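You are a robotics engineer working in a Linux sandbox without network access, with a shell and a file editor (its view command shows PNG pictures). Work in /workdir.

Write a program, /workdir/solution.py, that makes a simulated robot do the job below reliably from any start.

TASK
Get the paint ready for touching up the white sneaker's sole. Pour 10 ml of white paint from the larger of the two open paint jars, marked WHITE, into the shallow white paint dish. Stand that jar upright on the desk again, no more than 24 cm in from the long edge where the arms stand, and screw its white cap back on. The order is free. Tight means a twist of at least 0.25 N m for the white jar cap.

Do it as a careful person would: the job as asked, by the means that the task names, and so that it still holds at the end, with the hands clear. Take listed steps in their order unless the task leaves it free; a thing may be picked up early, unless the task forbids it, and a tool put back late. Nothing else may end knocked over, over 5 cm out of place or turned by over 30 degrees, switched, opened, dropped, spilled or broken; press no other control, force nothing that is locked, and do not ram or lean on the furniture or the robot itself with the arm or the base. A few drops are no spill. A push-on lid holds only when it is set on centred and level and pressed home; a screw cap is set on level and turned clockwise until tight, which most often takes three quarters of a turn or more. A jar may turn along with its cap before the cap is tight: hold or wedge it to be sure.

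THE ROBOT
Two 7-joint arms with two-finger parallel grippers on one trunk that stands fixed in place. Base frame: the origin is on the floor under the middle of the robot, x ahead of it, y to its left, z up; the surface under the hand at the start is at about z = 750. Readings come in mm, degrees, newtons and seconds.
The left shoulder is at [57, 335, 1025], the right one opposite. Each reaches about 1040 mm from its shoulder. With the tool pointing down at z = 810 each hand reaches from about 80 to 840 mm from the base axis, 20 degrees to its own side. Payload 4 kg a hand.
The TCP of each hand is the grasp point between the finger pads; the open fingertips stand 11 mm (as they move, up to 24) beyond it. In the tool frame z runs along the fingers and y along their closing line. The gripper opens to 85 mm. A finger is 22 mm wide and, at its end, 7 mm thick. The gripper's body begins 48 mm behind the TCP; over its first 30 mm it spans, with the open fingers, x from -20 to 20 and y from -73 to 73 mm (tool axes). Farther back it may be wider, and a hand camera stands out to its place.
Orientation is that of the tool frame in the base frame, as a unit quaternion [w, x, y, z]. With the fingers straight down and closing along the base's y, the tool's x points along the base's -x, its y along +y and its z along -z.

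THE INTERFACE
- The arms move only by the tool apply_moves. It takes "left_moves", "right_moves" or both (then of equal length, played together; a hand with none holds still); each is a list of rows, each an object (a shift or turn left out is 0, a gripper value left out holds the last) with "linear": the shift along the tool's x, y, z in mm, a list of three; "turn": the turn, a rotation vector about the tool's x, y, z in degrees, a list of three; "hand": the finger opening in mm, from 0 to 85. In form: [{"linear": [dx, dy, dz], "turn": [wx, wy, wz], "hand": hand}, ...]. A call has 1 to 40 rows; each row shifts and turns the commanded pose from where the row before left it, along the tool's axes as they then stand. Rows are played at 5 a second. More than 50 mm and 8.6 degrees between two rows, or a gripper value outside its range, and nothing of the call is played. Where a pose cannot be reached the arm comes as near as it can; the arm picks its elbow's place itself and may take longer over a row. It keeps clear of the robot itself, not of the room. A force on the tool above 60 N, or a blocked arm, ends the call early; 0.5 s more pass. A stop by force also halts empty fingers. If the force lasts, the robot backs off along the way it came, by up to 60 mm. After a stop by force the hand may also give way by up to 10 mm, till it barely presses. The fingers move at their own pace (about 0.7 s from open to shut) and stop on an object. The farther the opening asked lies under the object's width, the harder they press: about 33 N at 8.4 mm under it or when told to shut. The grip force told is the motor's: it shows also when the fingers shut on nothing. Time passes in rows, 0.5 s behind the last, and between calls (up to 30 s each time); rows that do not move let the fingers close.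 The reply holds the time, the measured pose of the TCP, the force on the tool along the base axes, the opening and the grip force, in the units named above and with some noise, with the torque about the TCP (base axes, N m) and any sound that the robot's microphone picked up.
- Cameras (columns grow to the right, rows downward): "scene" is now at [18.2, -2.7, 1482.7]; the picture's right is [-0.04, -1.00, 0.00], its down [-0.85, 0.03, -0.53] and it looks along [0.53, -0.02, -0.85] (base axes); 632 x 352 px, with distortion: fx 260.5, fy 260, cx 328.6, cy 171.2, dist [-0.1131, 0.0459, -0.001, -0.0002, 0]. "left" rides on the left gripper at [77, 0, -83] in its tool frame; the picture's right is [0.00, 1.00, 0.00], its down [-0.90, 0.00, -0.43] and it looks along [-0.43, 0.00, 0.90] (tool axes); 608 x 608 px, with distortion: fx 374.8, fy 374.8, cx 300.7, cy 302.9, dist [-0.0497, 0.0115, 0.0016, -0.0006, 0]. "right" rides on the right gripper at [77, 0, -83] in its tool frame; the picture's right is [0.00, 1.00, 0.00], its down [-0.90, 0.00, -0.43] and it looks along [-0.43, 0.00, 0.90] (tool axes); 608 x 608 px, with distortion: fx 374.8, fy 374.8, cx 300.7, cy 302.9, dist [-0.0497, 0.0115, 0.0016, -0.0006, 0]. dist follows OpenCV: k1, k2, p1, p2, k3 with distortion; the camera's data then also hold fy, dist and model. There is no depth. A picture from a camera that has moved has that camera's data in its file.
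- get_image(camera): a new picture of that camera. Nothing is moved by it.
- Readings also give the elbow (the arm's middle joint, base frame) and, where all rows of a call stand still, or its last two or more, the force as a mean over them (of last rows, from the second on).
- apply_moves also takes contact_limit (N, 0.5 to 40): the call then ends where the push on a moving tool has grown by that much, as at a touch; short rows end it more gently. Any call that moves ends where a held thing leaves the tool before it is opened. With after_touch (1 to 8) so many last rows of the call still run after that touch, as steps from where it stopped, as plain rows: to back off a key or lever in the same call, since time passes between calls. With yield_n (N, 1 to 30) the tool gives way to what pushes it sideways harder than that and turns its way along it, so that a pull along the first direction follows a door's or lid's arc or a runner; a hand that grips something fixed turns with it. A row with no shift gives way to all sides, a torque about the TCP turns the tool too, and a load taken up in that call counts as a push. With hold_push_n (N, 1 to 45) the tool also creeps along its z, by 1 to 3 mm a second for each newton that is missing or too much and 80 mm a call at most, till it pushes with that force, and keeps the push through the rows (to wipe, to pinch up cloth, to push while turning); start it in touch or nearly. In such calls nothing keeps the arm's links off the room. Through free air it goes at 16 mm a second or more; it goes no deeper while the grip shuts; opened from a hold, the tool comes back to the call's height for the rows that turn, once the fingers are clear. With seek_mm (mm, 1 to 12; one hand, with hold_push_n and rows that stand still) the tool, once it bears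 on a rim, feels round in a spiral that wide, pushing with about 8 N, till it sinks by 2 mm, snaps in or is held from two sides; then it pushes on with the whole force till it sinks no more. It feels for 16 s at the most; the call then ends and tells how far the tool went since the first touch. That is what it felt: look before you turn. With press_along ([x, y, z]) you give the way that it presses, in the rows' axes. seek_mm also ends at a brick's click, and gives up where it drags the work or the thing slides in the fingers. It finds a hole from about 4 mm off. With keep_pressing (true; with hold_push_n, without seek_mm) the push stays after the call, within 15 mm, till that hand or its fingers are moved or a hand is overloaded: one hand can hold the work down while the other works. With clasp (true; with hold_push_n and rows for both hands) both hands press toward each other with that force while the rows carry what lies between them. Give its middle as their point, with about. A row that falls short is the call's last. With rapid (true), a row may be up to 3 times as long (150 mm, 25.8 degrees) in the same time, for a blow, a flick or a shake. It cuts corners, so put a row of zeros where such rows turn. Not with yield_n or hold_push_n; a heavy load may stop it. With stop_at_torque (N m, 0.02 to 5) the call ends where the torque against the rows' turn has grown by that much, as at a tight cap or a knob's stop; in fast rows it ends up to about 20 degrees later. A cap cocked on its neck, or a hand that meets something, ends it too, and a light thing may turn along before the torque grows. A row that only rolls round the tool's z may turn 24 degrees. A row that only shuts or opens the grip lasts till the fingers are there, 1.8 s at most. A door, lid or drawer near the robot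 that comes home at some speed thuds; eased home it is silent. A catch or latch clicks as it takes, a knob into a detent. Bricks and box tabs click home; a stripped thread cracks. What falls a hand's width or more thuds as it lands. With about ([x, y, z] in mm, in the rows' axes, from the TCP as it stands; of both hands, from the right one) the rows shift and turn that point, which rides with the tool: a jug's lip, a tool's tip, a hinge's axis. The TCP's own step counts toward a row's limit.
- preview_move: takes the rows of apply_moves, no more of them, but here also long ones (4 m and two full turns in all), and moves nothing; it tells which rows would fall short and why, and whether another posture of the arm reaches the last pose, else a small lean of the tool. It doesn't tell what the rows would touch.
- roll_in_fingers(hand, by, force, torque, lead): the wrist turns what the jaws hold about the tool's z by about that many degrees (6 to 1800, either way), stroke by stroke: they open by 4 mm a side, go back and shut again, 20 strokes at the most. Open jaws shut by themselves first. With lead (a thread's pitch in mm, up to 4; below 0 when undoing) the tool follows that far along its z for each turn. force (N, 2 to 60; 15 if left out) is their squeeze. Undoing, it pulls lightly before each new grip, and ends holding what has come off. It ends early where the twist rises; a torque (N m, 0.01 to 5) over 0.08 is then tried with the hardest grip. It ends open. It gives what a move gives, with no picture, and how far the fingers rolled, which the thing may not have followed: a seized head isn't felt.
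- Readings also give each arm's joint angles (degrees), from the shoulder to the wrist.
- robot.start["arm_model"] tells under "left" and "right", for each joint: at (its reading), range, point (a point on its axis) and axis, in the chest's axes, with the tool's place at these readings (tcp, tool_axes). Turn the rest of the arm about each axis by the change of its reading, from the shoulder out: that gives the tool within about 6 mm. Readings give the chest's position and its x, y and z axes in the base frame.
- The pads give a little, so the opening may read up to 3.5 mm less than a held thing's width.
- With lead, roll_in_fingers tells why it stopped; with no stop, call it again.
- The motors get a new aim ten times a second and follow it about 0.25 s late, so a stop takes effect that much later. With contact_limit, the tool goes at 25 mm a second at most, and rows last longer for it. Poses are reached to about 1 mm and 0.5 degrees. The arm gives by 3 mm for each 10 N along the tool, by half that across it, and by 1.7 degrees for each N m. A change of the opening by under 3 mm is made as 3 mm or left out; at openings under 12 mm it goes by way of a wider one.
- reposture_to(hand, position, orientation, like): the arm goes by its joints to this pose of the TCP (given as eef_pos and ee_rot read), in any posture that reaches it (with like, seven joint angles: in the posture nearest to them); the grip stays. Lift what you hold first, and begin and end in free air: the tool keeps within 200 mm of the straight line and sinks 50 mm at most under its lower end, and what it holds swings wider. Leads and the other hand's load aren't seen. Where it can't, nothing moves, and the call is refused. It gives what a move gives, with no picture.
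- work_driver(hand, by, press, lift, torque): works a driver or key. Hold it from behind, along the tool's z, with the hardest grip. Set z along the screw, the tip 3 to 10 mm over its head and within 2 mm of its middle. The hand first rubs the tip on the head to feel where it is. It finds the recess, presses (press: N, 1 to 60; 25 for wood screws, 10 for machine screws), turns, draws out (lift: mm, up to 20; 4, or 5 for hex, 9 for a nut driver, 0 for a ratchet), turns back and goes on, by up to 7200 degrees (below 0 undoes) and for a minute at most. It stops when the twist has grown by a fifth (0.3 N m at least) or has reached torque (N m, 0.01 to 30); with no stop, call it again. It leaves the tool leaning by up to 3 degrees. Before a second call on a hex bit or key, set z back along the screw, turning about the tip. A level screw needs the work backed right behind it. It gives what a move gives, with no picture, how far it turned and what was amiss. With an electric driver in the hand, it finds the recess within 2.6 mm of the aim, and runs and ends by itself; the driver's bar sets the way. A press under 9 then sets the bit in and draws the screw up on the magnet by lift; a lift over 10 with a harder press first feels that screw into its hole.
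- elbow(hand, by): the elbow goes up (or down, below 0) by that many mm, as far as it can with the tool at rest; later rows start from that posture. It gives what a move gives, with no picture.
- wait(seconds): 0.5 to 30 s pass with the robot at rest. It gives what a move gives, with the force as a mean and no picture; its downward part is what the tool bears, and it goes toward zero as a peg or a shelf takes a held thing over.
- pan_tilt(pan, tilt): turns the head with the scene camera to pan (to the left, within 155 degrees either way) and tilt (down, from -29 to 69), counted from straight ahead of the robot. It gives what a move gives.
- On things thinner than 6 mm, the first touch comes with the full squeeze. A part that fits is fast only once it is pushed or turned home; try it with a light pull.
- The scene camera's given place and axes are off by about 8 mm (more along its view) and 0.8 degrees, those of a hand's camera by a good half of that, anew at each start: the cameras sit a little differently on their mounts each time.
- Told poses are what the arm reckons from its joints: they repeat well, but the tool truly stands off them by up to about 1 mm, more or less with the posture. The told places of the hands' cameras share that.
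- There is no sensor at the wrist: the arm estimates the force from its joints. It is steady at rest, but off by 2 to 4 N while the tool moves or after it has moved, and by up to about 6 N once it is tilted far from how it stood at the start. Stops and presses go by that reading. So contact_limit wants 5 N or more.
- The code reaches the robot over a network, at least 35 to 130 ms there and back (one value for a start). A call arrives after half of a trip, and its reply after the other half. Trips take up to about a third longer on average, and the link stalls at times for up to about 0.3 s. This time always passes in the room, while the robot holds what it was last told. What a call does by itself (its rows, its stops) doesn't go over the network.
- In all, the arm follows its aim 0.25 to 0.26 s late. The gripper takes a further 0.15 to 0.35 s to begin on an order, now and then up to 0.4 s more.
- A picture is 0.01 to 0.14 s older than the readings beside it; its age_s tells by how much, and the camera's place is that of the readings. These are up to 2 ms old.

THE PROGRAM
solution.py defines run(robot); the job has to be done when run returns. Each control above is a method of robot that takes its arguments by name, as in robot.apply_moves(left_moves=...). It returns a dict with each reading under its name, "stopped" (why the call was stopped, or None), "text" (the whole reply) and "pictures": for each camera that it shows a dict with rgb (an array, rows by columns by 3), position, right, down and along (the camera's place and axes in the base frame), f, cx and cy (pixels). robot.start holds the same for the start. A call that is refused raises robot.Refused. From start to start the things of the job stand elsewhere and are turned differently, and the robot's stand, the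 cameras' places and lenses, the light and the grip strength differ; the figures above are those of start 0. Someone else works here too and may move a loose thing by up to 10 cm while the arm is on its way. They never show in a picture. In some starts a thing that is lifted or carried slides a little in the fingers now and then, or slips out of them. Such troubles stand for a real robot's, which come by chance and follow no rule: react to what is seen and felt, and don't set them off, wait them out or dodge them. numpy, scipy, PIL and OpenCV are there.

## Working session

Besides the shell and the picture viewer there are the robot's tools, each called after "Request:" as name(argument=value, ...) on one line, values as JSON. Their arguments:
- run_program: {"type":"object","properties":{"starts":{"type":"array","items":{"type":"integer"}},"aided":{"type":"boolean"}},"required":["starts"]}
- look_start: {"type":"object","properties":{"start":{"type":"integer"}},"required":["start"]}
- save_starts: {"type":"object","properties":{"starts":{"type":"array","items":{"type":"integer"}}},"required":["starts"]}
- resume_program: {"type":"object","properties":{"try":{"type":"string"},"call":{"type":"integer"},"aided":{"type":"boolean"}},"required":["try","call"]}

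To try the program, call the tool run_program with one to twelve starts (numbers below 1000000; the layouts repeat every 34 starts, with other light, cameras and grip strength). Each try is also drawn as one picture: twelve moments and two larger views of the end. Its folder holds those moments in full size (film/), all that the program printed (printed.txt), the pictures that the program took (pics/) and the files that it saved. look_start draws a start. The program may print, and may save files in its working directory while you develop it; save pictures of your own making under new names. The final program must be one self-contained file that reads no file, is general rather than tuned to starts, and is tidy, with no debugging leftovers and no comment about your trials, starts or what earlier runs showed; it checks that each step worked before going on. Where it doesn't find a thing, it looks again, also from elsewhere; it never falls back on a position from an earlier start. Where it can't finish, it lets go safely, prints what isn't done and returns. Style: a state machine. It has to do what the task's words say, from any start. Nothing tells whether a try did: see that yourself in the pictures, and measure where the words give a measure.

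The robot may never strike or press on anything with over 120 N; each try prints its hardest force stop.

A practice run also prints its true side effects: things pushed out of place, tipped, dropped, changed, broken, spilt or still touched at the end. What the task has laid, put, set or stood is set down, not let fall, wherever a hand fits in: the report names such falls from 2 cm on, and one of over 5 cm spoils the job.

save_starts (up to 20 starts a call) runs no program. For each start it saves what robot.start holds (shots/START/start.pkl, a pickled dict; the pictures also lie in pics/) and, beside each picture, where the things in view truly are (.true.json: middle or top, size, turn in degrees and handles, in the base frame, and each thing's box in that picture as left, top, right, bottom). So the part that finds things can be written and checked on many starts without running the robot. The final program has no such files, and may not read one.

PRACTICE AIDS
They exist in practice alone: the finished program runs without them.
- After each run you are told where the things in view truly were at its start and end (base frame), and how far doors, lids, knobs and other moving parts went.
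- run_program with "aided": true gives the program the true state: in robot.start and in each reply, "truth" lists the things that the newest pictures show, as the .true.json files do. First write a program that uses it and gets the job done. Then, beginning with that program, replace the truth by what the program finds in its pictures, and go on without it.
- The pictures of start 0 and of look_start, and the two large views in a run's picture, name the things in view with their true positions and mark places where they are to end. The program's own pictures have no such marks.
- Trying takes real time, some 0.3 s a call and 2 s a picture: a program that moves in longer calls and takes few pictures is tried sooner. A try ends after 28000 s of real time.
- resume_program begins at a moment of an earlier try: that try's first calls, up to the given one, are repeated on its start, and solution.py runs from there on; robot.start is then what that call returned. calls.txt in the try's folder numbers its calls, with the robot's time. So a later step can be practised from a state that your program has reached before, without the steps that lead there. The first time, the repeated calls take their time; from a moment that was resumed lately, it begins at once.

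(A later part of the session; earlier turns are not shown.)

View /workdir/v/m.png

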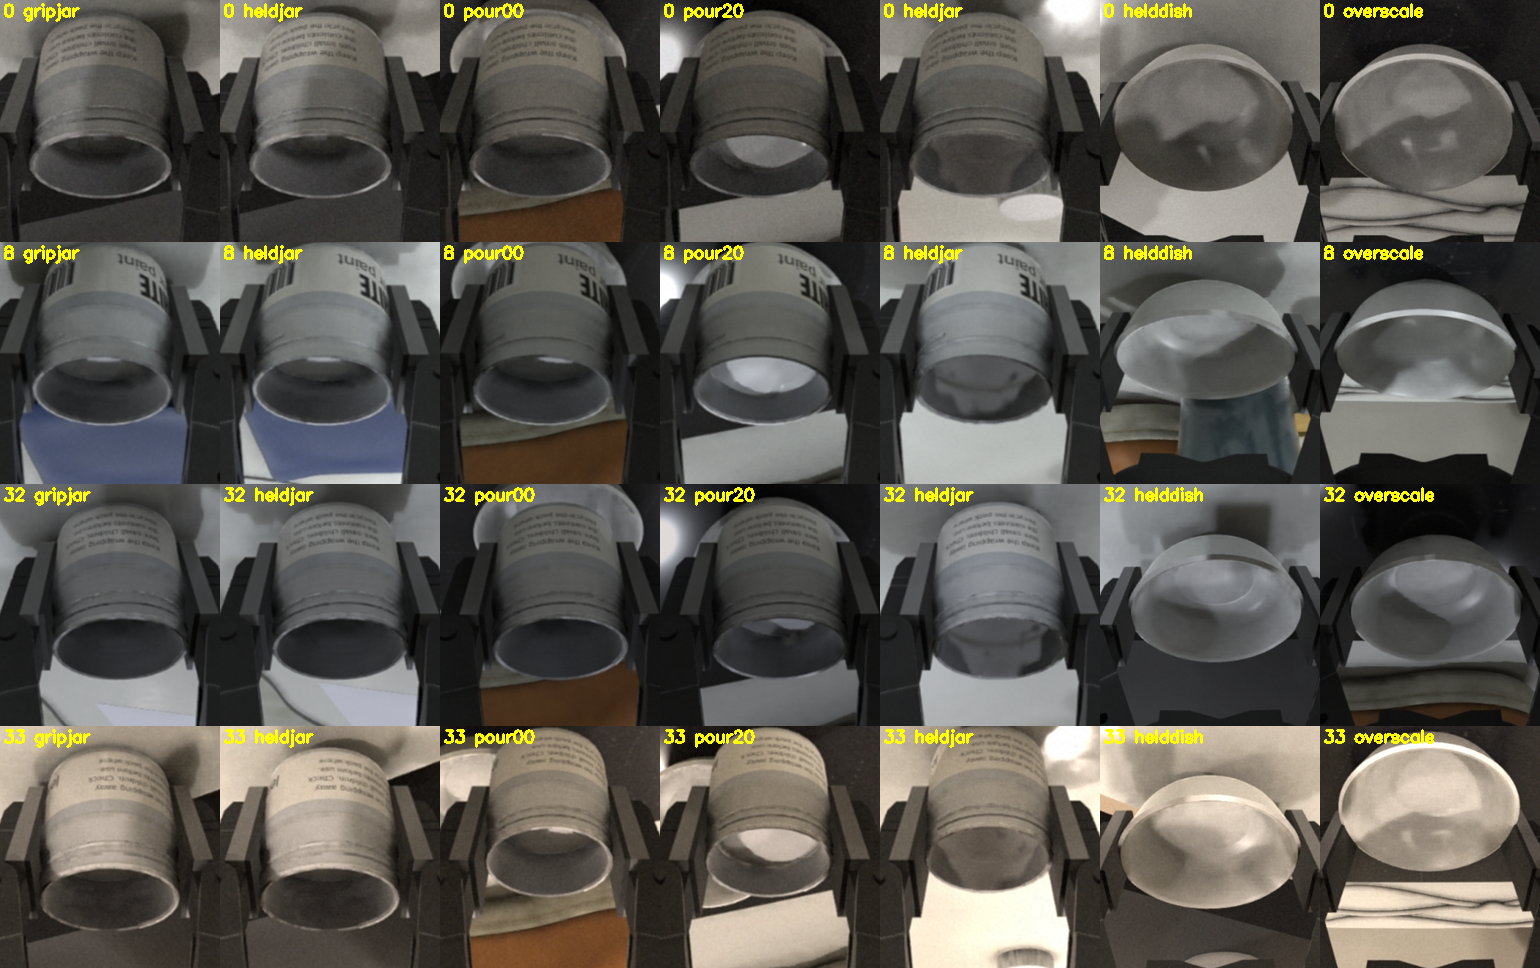

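```bash
cd /workdir && ls src dev runs && cat src/10_head.py src/20_motion.py
```

```text
dev:
a1.py
a2.py
a3.py
a4.py
a5.py
a6.py
a7.py
a8.py
aligned.pkl
b1.py
b10.py
b11.py
b12.py
b13.py
b14.py
b2.py
b3.py
b4.py
b5.py
b6.py
b7.py
b8.py
b9.py
e1.py
e2.py
e3.py
e4.py
e5.py
e6.py
e7.py
glyphs.pkl
k1.py
k2.py
k3.py
kin.py
labels.pkl
lib0.py
mounts.pkl
p7.py
see0.py
sol.py
vis.py

runs:
002_start1
004_start0
005_start0
006_start0
008_start12
008_start24
008_start33
009_start24
010_start0
010_start12
010_start24
010_start32
010_start33
010_start8
011_start13
011_start2
011_start31
011_start6
012_start0
012_start1
012_start13
012_start26
012_start27

src:
10_head.py
20_motion.py
30_vision.py
35_display.py
"""Pour 10 ml of white paint into the dish, stand the jar on the desk and cap it.

The dish is put on the kitchen scale and the paint is measured by weight, read
from the scale's display. The right hand does the looking, carrying, pouring
and screwing; the left hand holds the jar while the cap is turned.

Lengths are in mm, angles in degrees, places in the robot's base frame.
"""
import functools
import itertools
from typing import NamedTuple

import cv2
import numpy as np
from scipy import ndimage, optimize, sparse
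from scipy.sparse.csgraph import dijkstra
from scipy.spatial.transform import Rotation

UP = np.array([0.0, 0.0, 1.0])
DESK = 750.0            # height of the desk top
STRIP = 240.0           # depth of the bare strip along the desk's near edge
CLUTTER = 180.0         # how tall the things behind the strip may be
TRAVEL = DESK + 200.0   # an empty hand crosses the desk at this height
SCALE = DESK + 18.0     # height of the scale's platform


class Kind(NamedTuple):
    """A round white thing, and how it is seen and held."""
    name: str
    radius: float
    height: float
    edges: tuple    # (radius, weight) of the brightness steps seen on its top
    score: float    # least match with these edges
    opening: float  # finger opening on the way to it
    tips: float     # height of the shut fingertips over its foot
    pitches: tuple  # tool pitches at which it may be held, the best first


JAR = Kind('jar', 21.0, 42.0, ((18.0, 0.7), (20.0, -0.3)), 0.45, 64.0, 6.0, (105,))
DISH = Kind('dish', 36.0, 29.0, ((33.6, 0.5), (35.8, -0.5)), 0.45, 85.0, 7.0,
            (90, 80, 100, 70, 110))
CAP = Kind('cap', 22.0, 12.0, ((21.4, -1.0),), 0.6, 64.0, 3.0, (90,))


class Trouble(Exception):
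    """A step did not work."""


class Dropped(Trouble):
    """What the right hand held has left its fingers."""


# ---------------------------------------------------------------- moving

def toward(heading):
    """Level unit vector(s) of a heading, counted from the base's x."""
    angle = np.radians(heading)
    return np.stack([np.cos(angle), np.sin(angle), 0.0 * angle], -1)


def tool_axes(heading, pitch):
    """Tool frame(s), as columns, with the fingers `pitch` below `heading`."""
    ahead, angle = toward(heading), np.radians(pitch)
    along = ahead * np.cos(angle) - UP * np.sin(angle)
    front = ahead * np.sin(angle) + UP * np.cos(angle)
    return np.stack([front, np.cross(along, front), along], -1)


def nearest_turn(angle, near):
    """`angle`, give or take full turns, as near as can be to `near`."""
    return near + (angle - near + 180.0) % 360.0 - 180.0


def apart(a, b):
    """Level distance between points."""
    return np.linalg.norm((np.asarray(a) - b)[..., :2], axis=-1)


def tip_reach(opening):
    """How far the fingertips stand beyond the TCP."""
    return np.interp(opening, (0, 41, 52, 62, 70, 85), (24.5, 22.4, 20.7, 18.5, 16.3, 11))


class Pose(NamedTuple):
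    """A tool pose whose closing line is level. Headings are not wrapped."""
    at: np.ndarray
    heading: float
    pitch: float

    @property
    def axes(self):
        return tool_axes(self.heading, self.pitch)

    def shifted(self, by):
        return self._replace(at=self.at + by)

    def at_height(self, z):
        return self.shifted((z - self.at[2]) * UP)

    def bringing(self, point, place):
        """This orientation, with the tool-frame `point` at `place`."""
        return self._replace(at=place - self.axes @ point)


class Rig:
    """The robot and its newest readings."""

    def __init__(self, robot):
        self.robot = robot
        self.readings = robot.start

    def call(self, control, **arguments):
        try:
            self.readings = getattr(self.robot, control)(**arguments)
        except self.robot.Refused as refusal:
            raise Trouble(f'{control} was refused: {refusal}') from refusal
        return self.readings['stopped']


class Arm:
    """One arm, moved through poses."""

    def __init__(self, rig, side):
        self.rig, self.side = rig, side
        model = rig.robot.start['arm_model'][side]
        joints = np.array(model['point'])[[1, 3, 5]]
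        self.shoulder = joints[0] + rig.readings['chest position']
        links = np.diff(np.vstack([joints, model['tcp']]), axis=0)
        self.upper, self.fore, self.hand = np.linalg.norm(links, axis=1)
        self.holding = None

    def read(self, name):
        return np.array(self.rig.readings[f'{self.side}_{name}'], float)

    @property
    def axes(self):
        return Rotation.from_quat(np.roll(self.read('ee_rot'), -1)).as_matrix()

    @property
    def pose(self):
        _, closing, along = self.axes.T
        at = self.read('eef_pos')
        heading = self.unwound(np.degrees(np.arctan2(closing[0], -closing[1])), at)
        return Pose(at, heading, np.degrees(np.arctan2(-along[2], along @ toward(heading))))

    def unwound(self, heading, at):
        """`heading`, counted so that the wrist need not pass its stop to reach it."""
        out = at - self.shoulder
        return nearest_turn(heading, np.degrees(np.arctan2(out[1], out[0])) + 10.0)

    def play(self, rows, **options):
        stopped = self.rig.call('apply_moves', **{f'{self.side}_moves': rows}, **options)
        if self.holding and not self.has(self.holding):
            lost, self.holding = self.holding, None
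            raise Dropped(f'the {lost.name} left the fingers')
        return stopped

    def rows(self, poses, step, turn, opening):
        """Rows that lead from the measured pose through `poses`, at an even pace."""
        way = np.array([[*pose.at, pose.heading, pose.pitch] for pose in (self.pose, *poses)])
        legs = np.diff(way, axis=0)
        lengths = np.maximum(np.linalg.norm(legs[:, :3], axis=1) / step,
                             np.linalg.norm(legs[:, 3:], axis=1) / turn)
        marks = np.r_[0.0, np.cumsum(lengths + 1e-6)]
        at, axes, rows = way[0, :3], self.axes, []
        for mark in np.linspace(0.0, marks[-1], int(np.ceil(marks[-1])) + 1)[1:]:
            *place, heading, pitch = (np.interp(mark, marks, column) for column in way.T)
            aim = tool_axes(heading, pitch)
            row = {'linear': (axes.T @ (place - at)).tolist(),
                   'turn': Rotation.from_matrix(axes.T @ aim).as_rotvec(degrees=True).tolist()}
            if opening is not None:
                row['hand'] = opening
            rows.append(row)
            at, axes = np.array(place), aim
        return rows

    def push(self, *poses, step=45.0, turn=8.0, opening=None, **options):
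        """Move through `poses`; tell why the robot stopped early, if it did."""
        rows = self.rows(poses, step, turn, opening)
        for part in np.array_split(rows, -(-len(rows) // 20) if len(rows) > 40 else 1):
            stopped = self.play(list(part), **options)
            if stopped:
                return stopped
        return None

    def move(self, *poses, **pace):
        """Move through `poses` in free air, and check the arrival."""
        stopped = self.push(*poses, **pace)
        goal, now = poses[-1], self.pose
        miss = np.linalg.norm(goal.at - now.at)
        twist = Rotation.from_matrix(goal.axes.T @ self.axes).magnitude()
        if stopped or miss > 12.0 or np.degrees(twist) > 4.0:
            raise Trouble(f'the {self.side} hand did not arrive ({stopped or "out of reach"})')

    def settle(self, goal, within=0.6):
        """Take out what is left of the error at `goal`."""
        for _ in range(2):
            twist = np.degrees(Rotation.from_matrix(goal.axes.T @ self.axes).magnitude())
            if np.linalg.norm(goal.at - self.pose.at) <= within and twist <= 0.5:
                return
            self.move(goal)

    def travel(self, goal, **pace):
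        """Go to `goal` over the top of everything on the desk."""
        here = self.pose
        goal = goal._replace(heading=self.unwound(goal.heading, goal.at))
        if apart(here.at, goal.at) < 25.0 and abs(here.heading - goal.heading) < 10.0:
            self.move(goal, **pace)
        else:
            self.move(here.at_height(max(TRAVEL, here.at[2])),
                      goal.at_height(max(TRAVEL, goal.at[2])), goal, **pace)

    def reposture(self, goal, like):
        turn = Rotation.from_matrix(goal.axes).as_quat()
        self.rig.call('reposture_to', hand=self.side, position=goal.at.tolist(),
                      orientation=np.roll(turn, 1).tolist(), like=list(like))

    def grip(self, opening):
        self.play([{'hand': opening}])

    def let_go(self, opening):
        self.holding = None
        self.grip(opening)

    def has(self, kind):
        """Whether the fingers squeeze something as wide as `kind`."""
        return (-5.0 < self.read('gripper_width') - 2 * kind.radius < 3.0
                and self.read('grasp_force') > 8.0)


# ---------------------------------------------------------------- planning

class Planner:
    """Chooses grips and low carrying routes that suit the arm and touch nothing."""

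    def __init__(self, arm, edge):
        self.arm, self.edge = arm, edge

    @staticmethod
    def hand_spheres(opening):
        """Spheres (x, y, z, radius) in the tool frame that enclose the hand."""
        half = opening / 2
        side = [(half + 3, tip_reach(opening) - 9, 12), (half + 8, -8, 14),
                (half + 20, -32, 16), (57, -66, 17)]
        fingers = [(0, sign * y, z, radius) for y, z, radius in side for sign in (-1, 1)]
        body = [(0, 0, -100, 42), (-10, 0, -145, 55), (0, 0, -200, 48), (85, 0, -100, 24)]
        return np.array(fingers + body, float)

    def strain(self, at, axes):
        """How near the arm is to its stops and to a stretched wrist."""
        arm = self.arm
        reach = at - arm.hand * axes[..., 2] - arm.shoulder
        span = np.linalg.norm(reach, axis=-1, keepdims=True)
        out = reach / span
        aside = np.cross(out, UP)
        aside /= np.linalg.norm(aside, axis=-1, keepdims=True)
        along = (arm.upper ** 2 - arm.fore ** 2 + span ** 2) / (2 * span)
        bow = np.sqrt(np.maximum(arm.upper ** 2 - along ** 2, 0.0))
        elbow = along * out + bow * (0.99 * np.cross(aside, out) + 0.14 * aside)
        x, y, z = np.einsum('...ij,...i->j...', axes, reach - elbow)
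        roll = np.degrees(np.abs(np.arctan2(y, x)))
        bend = np.degrees(np.arctan2(np.hypot(x, y), z))
        return (np.maximum(0.0, 285.0 - span[..., 0]) ** 2 / 40.0
                + np.maximum(0.0, roll - 135.0) ** 2 / 15.0
                + np.maximum(0.0, 25.0 - bend) ** 2 / 10.0)

    def cost(self, at, heading, pitch, spheres, things):
        """Cost of tool pose(s); `things` are (kind, top centre) to keep off."""
        axes = tool_axes(heading, pitch)
        centres = at[..., None, :] + np.einsum('...ij,kj->...ki', axes, spheres[:, :3])
        radii = spheres[:, 3]
        height = centres[..., 2] - radii - DESK
        # Tall things behind the strip may lean out over it.
        over = centres[..., 0] + radii - (self.edge + STRIP + 8.0 - 0.25 * height)
        cost = np.where(height < CLUTTER, np.maximum(over, 0.0), 0.0).max(-1)
        for kind, top in things:
            gap = np.hypot(np.maximum(apart(centres, top) - kind.radius, 0.0),
                           np.maximum(centres[..., 2] - top[2], 0.0)) - radii
            cost = cost + np.maximum(0.0, 22.0 - gap.min(-1)) ** 2 / 4.0
        return cost + self.strain(at, axes)

    def grip_for(self, kind, top, things, heading, pitches=None):
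        """The best pose for holding `kind` at `top`, turned little from `heading`."""
        spheres, choices = self.hand_spheres(kind.opening), []
        for rank, pitch in enumerate(pitches or kind.pitches):
            for turned in range(0, 360, 15):
                pose = grip_pose(kind, top, self.arm.unwound(turned, top), pitch)
                cost = self.cost(*pose, spheres, things)
                choices.append((cost + 3.0 * rank + 0.03 * abs(pose.heading - heading), pose))
        return min(choices, key=lambda choice: choice[0])[1]

    def route(self, start, goal, kind, things):
        """Poses that carry `kind` level along the strip, at the height of `start`."""
        ends = np.array([[*pose.at[:2], pose.heading] for pose in (start, goal)])
        spacing = np.array([20.0, 25.0, 15.0])
        low = [self.edge + 30.0, ends[:, 1].min() - 100.0, -195.0]
        high = [self.edge + STRIP + 11.0, ends[:, 1].max() + 150.0, 255.0]
        grid = np.stack(np.meshgrid(*map(np.arange, low, high, spacing), indexing='ij'), -1)
        load = [(0.0, 0.0, tip_reach(2 * kind.radius) - kind.radius / 2, kind.radius + 4)]
        spheres = np.vstack([self.hand_spheres(2 * kind.radius), load])
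        nodes = grid.reshape(-1, 3)
        at = np.c_[nodes[:, :2], np.full(len(nodes), start.at[2])]
        cost = self.cost(at, nodes[:, 2], start.pitch, spheres, things)
        index = np.arange(len(nodes)).reshape(grid.shape[:3])
        links = []
        for step in itertools.product((-1, 0, 1), repeat=3):
            if step > (0, 0, 0):
                a, b = (index[tuple(slice(max(0, way * s), n + min(0, way * s))
                                    for s, n in zip(step, index.shape))].ravel()
                        for way in (-1, 1))
                length = np.linalg.norm(step * spacing * (1.0, 1.0, 2.0))
                links.append((length * (1.0 + (cost[a] + cost[b]) / 8.0), a, b))
        weights, a, b = map(np.concatenate, zip(*links))
        first, last = (np.linalg.norm((nodes - end) / spacing, axis=1).argmin() for end in ends)
        graph = sparse.coo_matrix((weights, (a, b)), shape=(len(nodes),) * 2)
        _, before = dijkstra(graph, directed=False, indices=last, return_predecessors=True)
        path = [first]
        while path[-1] != last:
            path.append(before[path[-1]])
        way = np.vstack([ends[:1], nodes[path[1:-1]], ends[1:]])
        way[1:-1] = (way[:-2] + 2 * way[1:-1] + way[2:]) / 4
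        return [Pose(np.array([x, y, start.at[2]]), heading, start.pitch)
                for x, y, heading in way]


def grip_pose(kind, top, heading, pitch):
    """The pose in which the fingers shut on `kind`, whose top centre is at `top`."""
    height = kind.tips + tip_reach(2 * kind.radius) * np.sin(np.radians(pitch))
    return Pose(top + (height - kind.height) * UP, heading, pitch)
```

```bash
cd /workdir && cat src/30_vision.py src/35_display.py
```

```text
# ---------------------------------------------------------------- seeing

def frame_with(normal):
    """Rows x, y, z of a frame whose z is `normal`, turned least from the base frame."""
    return Rotation.align_vectors([normal], [UP])[0].as_matrix().T


def sheet(centre, frame, half, step):
    """Grid of points in the plane through `centre` spanned by `frame`'s first two rows."""
    a, b = (np.arange(-round(h / step), round(h / step) + 1) * step for h in half)
    return centre + a[:, None, None] * frame[0] + b[None, :, None] * frame[1]


class View:
    """A picture. `mount` corrects the camera's told place (3 shifts, 3 turns)."""

    def __init__(self, picture, mount):
        self.picture = picture
        told = np.array([picture[axis] for axis in ('right', 'down', 'along')], float)
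        self.position = picture['position'] + mount[:3] @ told
        self.axes = Rotation.from_rotvec(mount[3:], degrees=True).as_matrix() @ told

    def rgb(self):
        return np.asarray(self.picture['rgb'], np.float32)

    def shade(self):
        """Logarithm of the brightness, whose steps hardly depend on the light."""
        return cv2.GaussianBlur(np.log(self.rgb.mean(2) + 10.0), (0, 0), 0.6)

    def local(self, points):
        return (points - self.position) @ self.axes.T

    def sample(self, image, points):
        """What `image` shows at a grid of points; NaN outside the picture."""
        lens, local = self.picture, self.local(points)
        x, y = (np.clip(local[..., i] / np.maximum(local[..., 2], 1.0), -1.5, 1.5) for i in (0, 1))
        k1, k2, p1, p2, k3 = lens['dist']
        r2 = x * x + y * y
        gain = 1.0 + r2 * (k1 + r2 * (k2 + r2 * k3))
        u = lens['f'] * (x * gain + 2 * p1 * x * y + p2 * (r2 + 2 * x * x)) + lens['cx']
        v = lens['fy'] * (y * gain + 2 * p2 * x * y + p1 * (r2 + 2 * y * y)) + lens['cy']
        return cv2.remap(image, u.astype(np.float32), v.astype(np.float32), cv2.INTER_LINEAR,
                         borderValue=(np.nan,) * 3)

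    def cast(self, points, centre, normal):
        """Where the lines of sight through `points` meet a plane."""
        rays = points - self.position
        return self.position + rays * ((centre - self.position) @ normal / (rays @ normal))[..., None]


def rim_scores(view, kind, centre, frame, half):
    """How well each point within `half` of `centre` does as the top centre of `kind`."""
    rim = int(kind.radius) + 4
    points = sheet(centre, frame, np.add(half, rim), 1.0)
    slope = np.nan_to_num(np.gradient(cv2.GaussianBlur(view.sample(view.shade, points), (3, 3), 0.6)))
    slope /= np.sqrt((slope ** 2).sum(0) + 0.012 ** 2)
    offsets = np.mgrid[-rim:rim + 1, -rim:rim + 1]
    distance = np.hypot(*offsets) + 1e-6
    bands = [np.exp(-0.5 * ((distance - radius) / 0.6) ** 2) for radius, _ in kind.edges]
    ring = sum(weight * band / band.sum() for band, (_, weight) in zip(bands, kind.edges))
    scores = sum(cv2.filter2D(s, -1, ring * o / distance) for s, o in zip(slope, offsets))
    if kind.edges[0][1] < 0:    # a bright closed top is plain inside its edge
        inside = distance < kind.radius - 4.0
        scores -= 0.8 * cv2.filter2D((slope ** 2).sum(0), -1, inside / inside.sum())
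    return scores[rim:-rim, rim:-rim], points[rim:-rim, rim:-rim]


def is_white(view, kind, top):
    """Whether the thing at `top` is bright and has the colour of the desk around it."""
    inner, around = (np.nanmedian(view.sample(view.rgb, sheet(top, np.eye(3), (h, h), h / 10)), (0, 1))
                     for h in (0.7 * kind.radius, 90.0))
    ratio = np.log((inner + 10.0) / (around + 10.0))
    return np.ptp(ratio) < 0.2 and ratio.mean() > -1.0


def spot(view, kind, centre, half, level=DESK):
    """(score, top centre) of the best `kind` standing within `half` of `centre`, or None."""
    centre = np.array([*centre[:2], level + kind.height])
    scores, points = rim_scores(view, kind, centre, np.eye(3), half)
    while scores.max() >= kind.score:
        best = np.unravel_index(scores.argmax(), scores.shape)
        if is_white(view, kind, points[best]):
            return scores[best], points[best]
        scores[apart(points, points[best]) < kind.radius] = -1.0
    return None


def fit_rim(view, kind, top, normal=UP, shifts=np.eye(3)[:2], hinge=None):
    """Refine the top centre along `shifts`, and the normal about `hinge` if one is given."""
    radius = np.mean([radius for radius, _ in kind.edges])
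    spokes = toward(np.arange(0.0, 360.0, 4.0))

    def changed(change):
        turn = Rotation.from_rotvec(change[-1] * (UP if hinge is None else hinge), degrees=True)
        return top + change[:-1] @ shifts, turn.apply(normal)

    def misses(change):
        centre, up = changed(change)
        miss = np.linalg.norm(view.cast(rim, centre, up) - centre, axis=1) - radius
        return np.r_[weights * miss, 0.01 * change]

    for reach in (2.5, 1.5, 1.0):
        out = spokes @ frame_with(normal)
        tries = np.linspace(-reach, reach, 41)
        response = 0.0
        for edge, weight in kind.edges:
            inner, outer = (view.sample(view.shade, top + (edge + tries + side)[:, None, None] * out)
                            for side in (-0.5, 0.5))
            step = np.nan_to_num(outer - inner)
            response = response + weight * np.sign(step) * np.log1p(np.abs(step) / 0.03)
        rim = top + (radius + tries[response.argmax(0)])[:, None] * out
        weights = np.clip(response.max(0) / 0.5, 0.0, 1.0)
        fit = optimize.least_squares(misses, np.zeros(len(shifts) + 1), loss='cauchy', f_scale=0.3)
        top, normal = changed(fit.x)
    return top, normal


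def find_held(view, kind, top, normal, axes):
    """Top centre and normal of the held `kind`, which may have slid in the fingers."""
    front, closing, along = axes.T
    best = (-1.0,)
    for tilt, sunk in itertools.product(range(-15, 16, 3), np.arange(-9.0, 22.0, 1.5)):
        up = Rotation.from_rotvec(tilt * closing, degrees=True).apply(normal)
        frame = np.array([np.cross(closing, up), closing])
        scores, points = rim_scores(view, kind, top - sunk * normal, frame, (22, 2))
        if scores.max() > best[0]:
            best = scores.max(), points.reshape(-1, 3)[scores.argmax()], up
    if best[0] < 0.8 * kind.score:
        return None
    return fit_rim(view, kind, *best[1:], shifts=np.eye(3), hinge=closing)


def calibrate(sightings, height):
    """Camera mount, the thing's place and the worst miss, from (view, seen top) pairs."""
    def misses(unknown):
        top = np.array([*unknown[6:], height])
        rows = []
        for view, seen in sightings:
            seen = view.local(seen)
            ray = seen / np.linalg.norm(seen)
            miss = View(view.picture, unknown[:6]).local(top) - seen
            rows.append(miss - ray * (miss @ ray) * (1.0 - min(1.0, (120.0 / seen[2]) ** 2)))
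        return np.r_[np.ravel(rows), unknown[:6] / (8.0, 8.0, 10.0, 1.0, 1.0, 1.0)]

    fit = optimize.least_squares(misses, np.r_[np.zeros(6), sightings[-1][1][:2]])
    return fit.x[:6], np.array([*fit.x[6:], height]), np.abs(fit.fun[:-6]).max()


def find_edge(views):
    """Where, along x, the bright desk begins."""
    rows = []
    for view in views:
        points = sheet(np.array([250.0, view.position[1], DESK]), np.eye(3), (110, 220), 1.0)
        shade = view.sample(view.shade, points)
        rows.append(np.nan_to_num(np.minimum(shade[4:] - shade[:-4], 0.5)).mean(1))
    steps = np.mean(rows, 0)
    if steps.max() < 0.15:
        return None
    return np.average(points[2:-2, 0, 0], weights=steps > 0.8 * steps.max())


# ---------------------------------------------------------------- reading the scale

# The display's type, one mark to the millimetre: the ten digits and "g".
TYPE = """
...#####.... ....####.... ...#####.... ...#####.... ......####..
..#######... ...#####.... ..########.. ..########.. .....#####..
..###..###.. .#######.... .####..###.. .####..###.. .....#####..
.###....###. .##..###.... .###....###. .###...####. ....######..
.###....###. .....###.... ........###. ........###. ...###.###..
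.###....###. .....###.... .......####. .......###.. ...##..###..
.###....###. .....###.... .......###.. ....#####... ..###..###..
.###....###. .....###.... .....####... ....#####... .###...###..
.###....###. .....###.... ....####.... ....######.. .##....###..
.###....###. .....###.... ...####..... .......####. ###....###..
.###....###. .....###.... ..####...... ........###. ############
.###....###. .....###.... .####....... ###.....###. ############
..###..###.. .....###.... .####....... .###...####. .......###..
..########.. .##########. .##########. .#########.. .......###..
...######... .##########. .##########. ..#######... .......###..

.#########.. ....#####... .##########. ...######... ...#####.... ............
.#########.. ..########.. .##########. ..########.. ..#######... ............
.###........ ..###..###.. .####.#####. .###...####. .####.####.. ............
.###........ .###....#... .......###.. .###....###. .###...####. ....##......
.###........ .###........ .......###.. .###....###. .###....###. ..##########
.###.###.... .###........ ......###... .###...###.. .###....###. ..####.#####
.#########.. .#########.. ......##.... ..#######... .###....###. .###....####
.##########. .#########.. .....###.... ..#######... .####..####. .###.....###
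..#.....###. .###...####. ....###..... .####..###.. ..#########. .###.....###
........###. .###....###. ....###..... .###....###. ...####.###. .###.....###
........###. .###....###. ....###..... ###.....###. ........###. .###.....###
.##.....###. .###....###. ...###...... ####....###. ........##.. .###....####
.###...####. .####..####. ...###...... .###....###. .###...###.. .####...####
.#########.. ..########.. ...###...... .#########.. .########... ..##########
...######... ...######... ...###...... ..#######... ..######.... ...####..###
............ ............ ............ ............ ............ .........###
............ ............ ............ ............ ............ ...#....###.
............ ............ ............ ............ ............ ..###..####.
............ ............ ............ ............ ............ ..########..
............ ............ ............ ............ ............ .....###....
"""


def glyphs():
    """The pictures of TYPE, dark on light, at two pixels to the millimetre."""
    pictures = []
    for block in TYPE.strip().split('\n\n'):
        for lines in zip(*map(str.split, block.splitlines())):
            light = np.ones((21, 12), np.float32)
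            light[1:1 + len(lines)] = [[mark == '.' for mark in line] for line in lines]
            pictures.append(cv2.GaussianBlur(light.repeat(2, 0).repeat(2, 1), (0, 0), 1.0))
    return pictures


GLYPHS = glyphs()


class Display(NamedTuple):
    """The scale's display: its middle, the heading of its type's top, and what it shows."""
    at: np.ndarray
    heading: float
    grams: int


def read_display(view, near, half, headings):
    """The Display within `half` of `near`, or None if none can be read."""
    grey, best = view.rgb.mean(2), (1.4, None)
    for heading in headings:
        frame = -np.array([toward(heading), toward(heading + 90.0)])
        points = sheet(near, frame, np.add(half, (11, 21)), 0.5)
        patch = cv2.GaussianBlur(np.nan_to_num(view.sample(grey, points)), (0, 0), 0.7)
        *digits, unit = (cv2.matchTemplate(patch, glyph, cv2.TM_CCOEFF_NORMED) for glyph in GLYPHS)
        digits = ndimage.maximum_filter(digits, (1, 3, 3))
        total = unit[:, 60:] + digits.max(0)[:, 24:-36]
        row, column = np.unravel_index(total.argmax(), total.shape)
        if total[row, column] <= best[0]:
            continue
        tens, ones = digits[:, row, column], digits[:, row, column + 24]
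        contrast = [patch[row + 4:row + 32, c + 2:c + 22].std() for c in (column, column + 24)]
        middle = points[row + 21, column + 42]
        if contrast[0] < 0.3 * contrast[1]:
            best = total[row, column], Display(middle + 6.0 * frame[1], heading, ones.argmax())
        elif min(tens.max(), ones.max()) > 0.7:
            best = total[row, column], Display(middle, heading, 10 * tens.argmax() + ones.argmax())
    return best[1]
```

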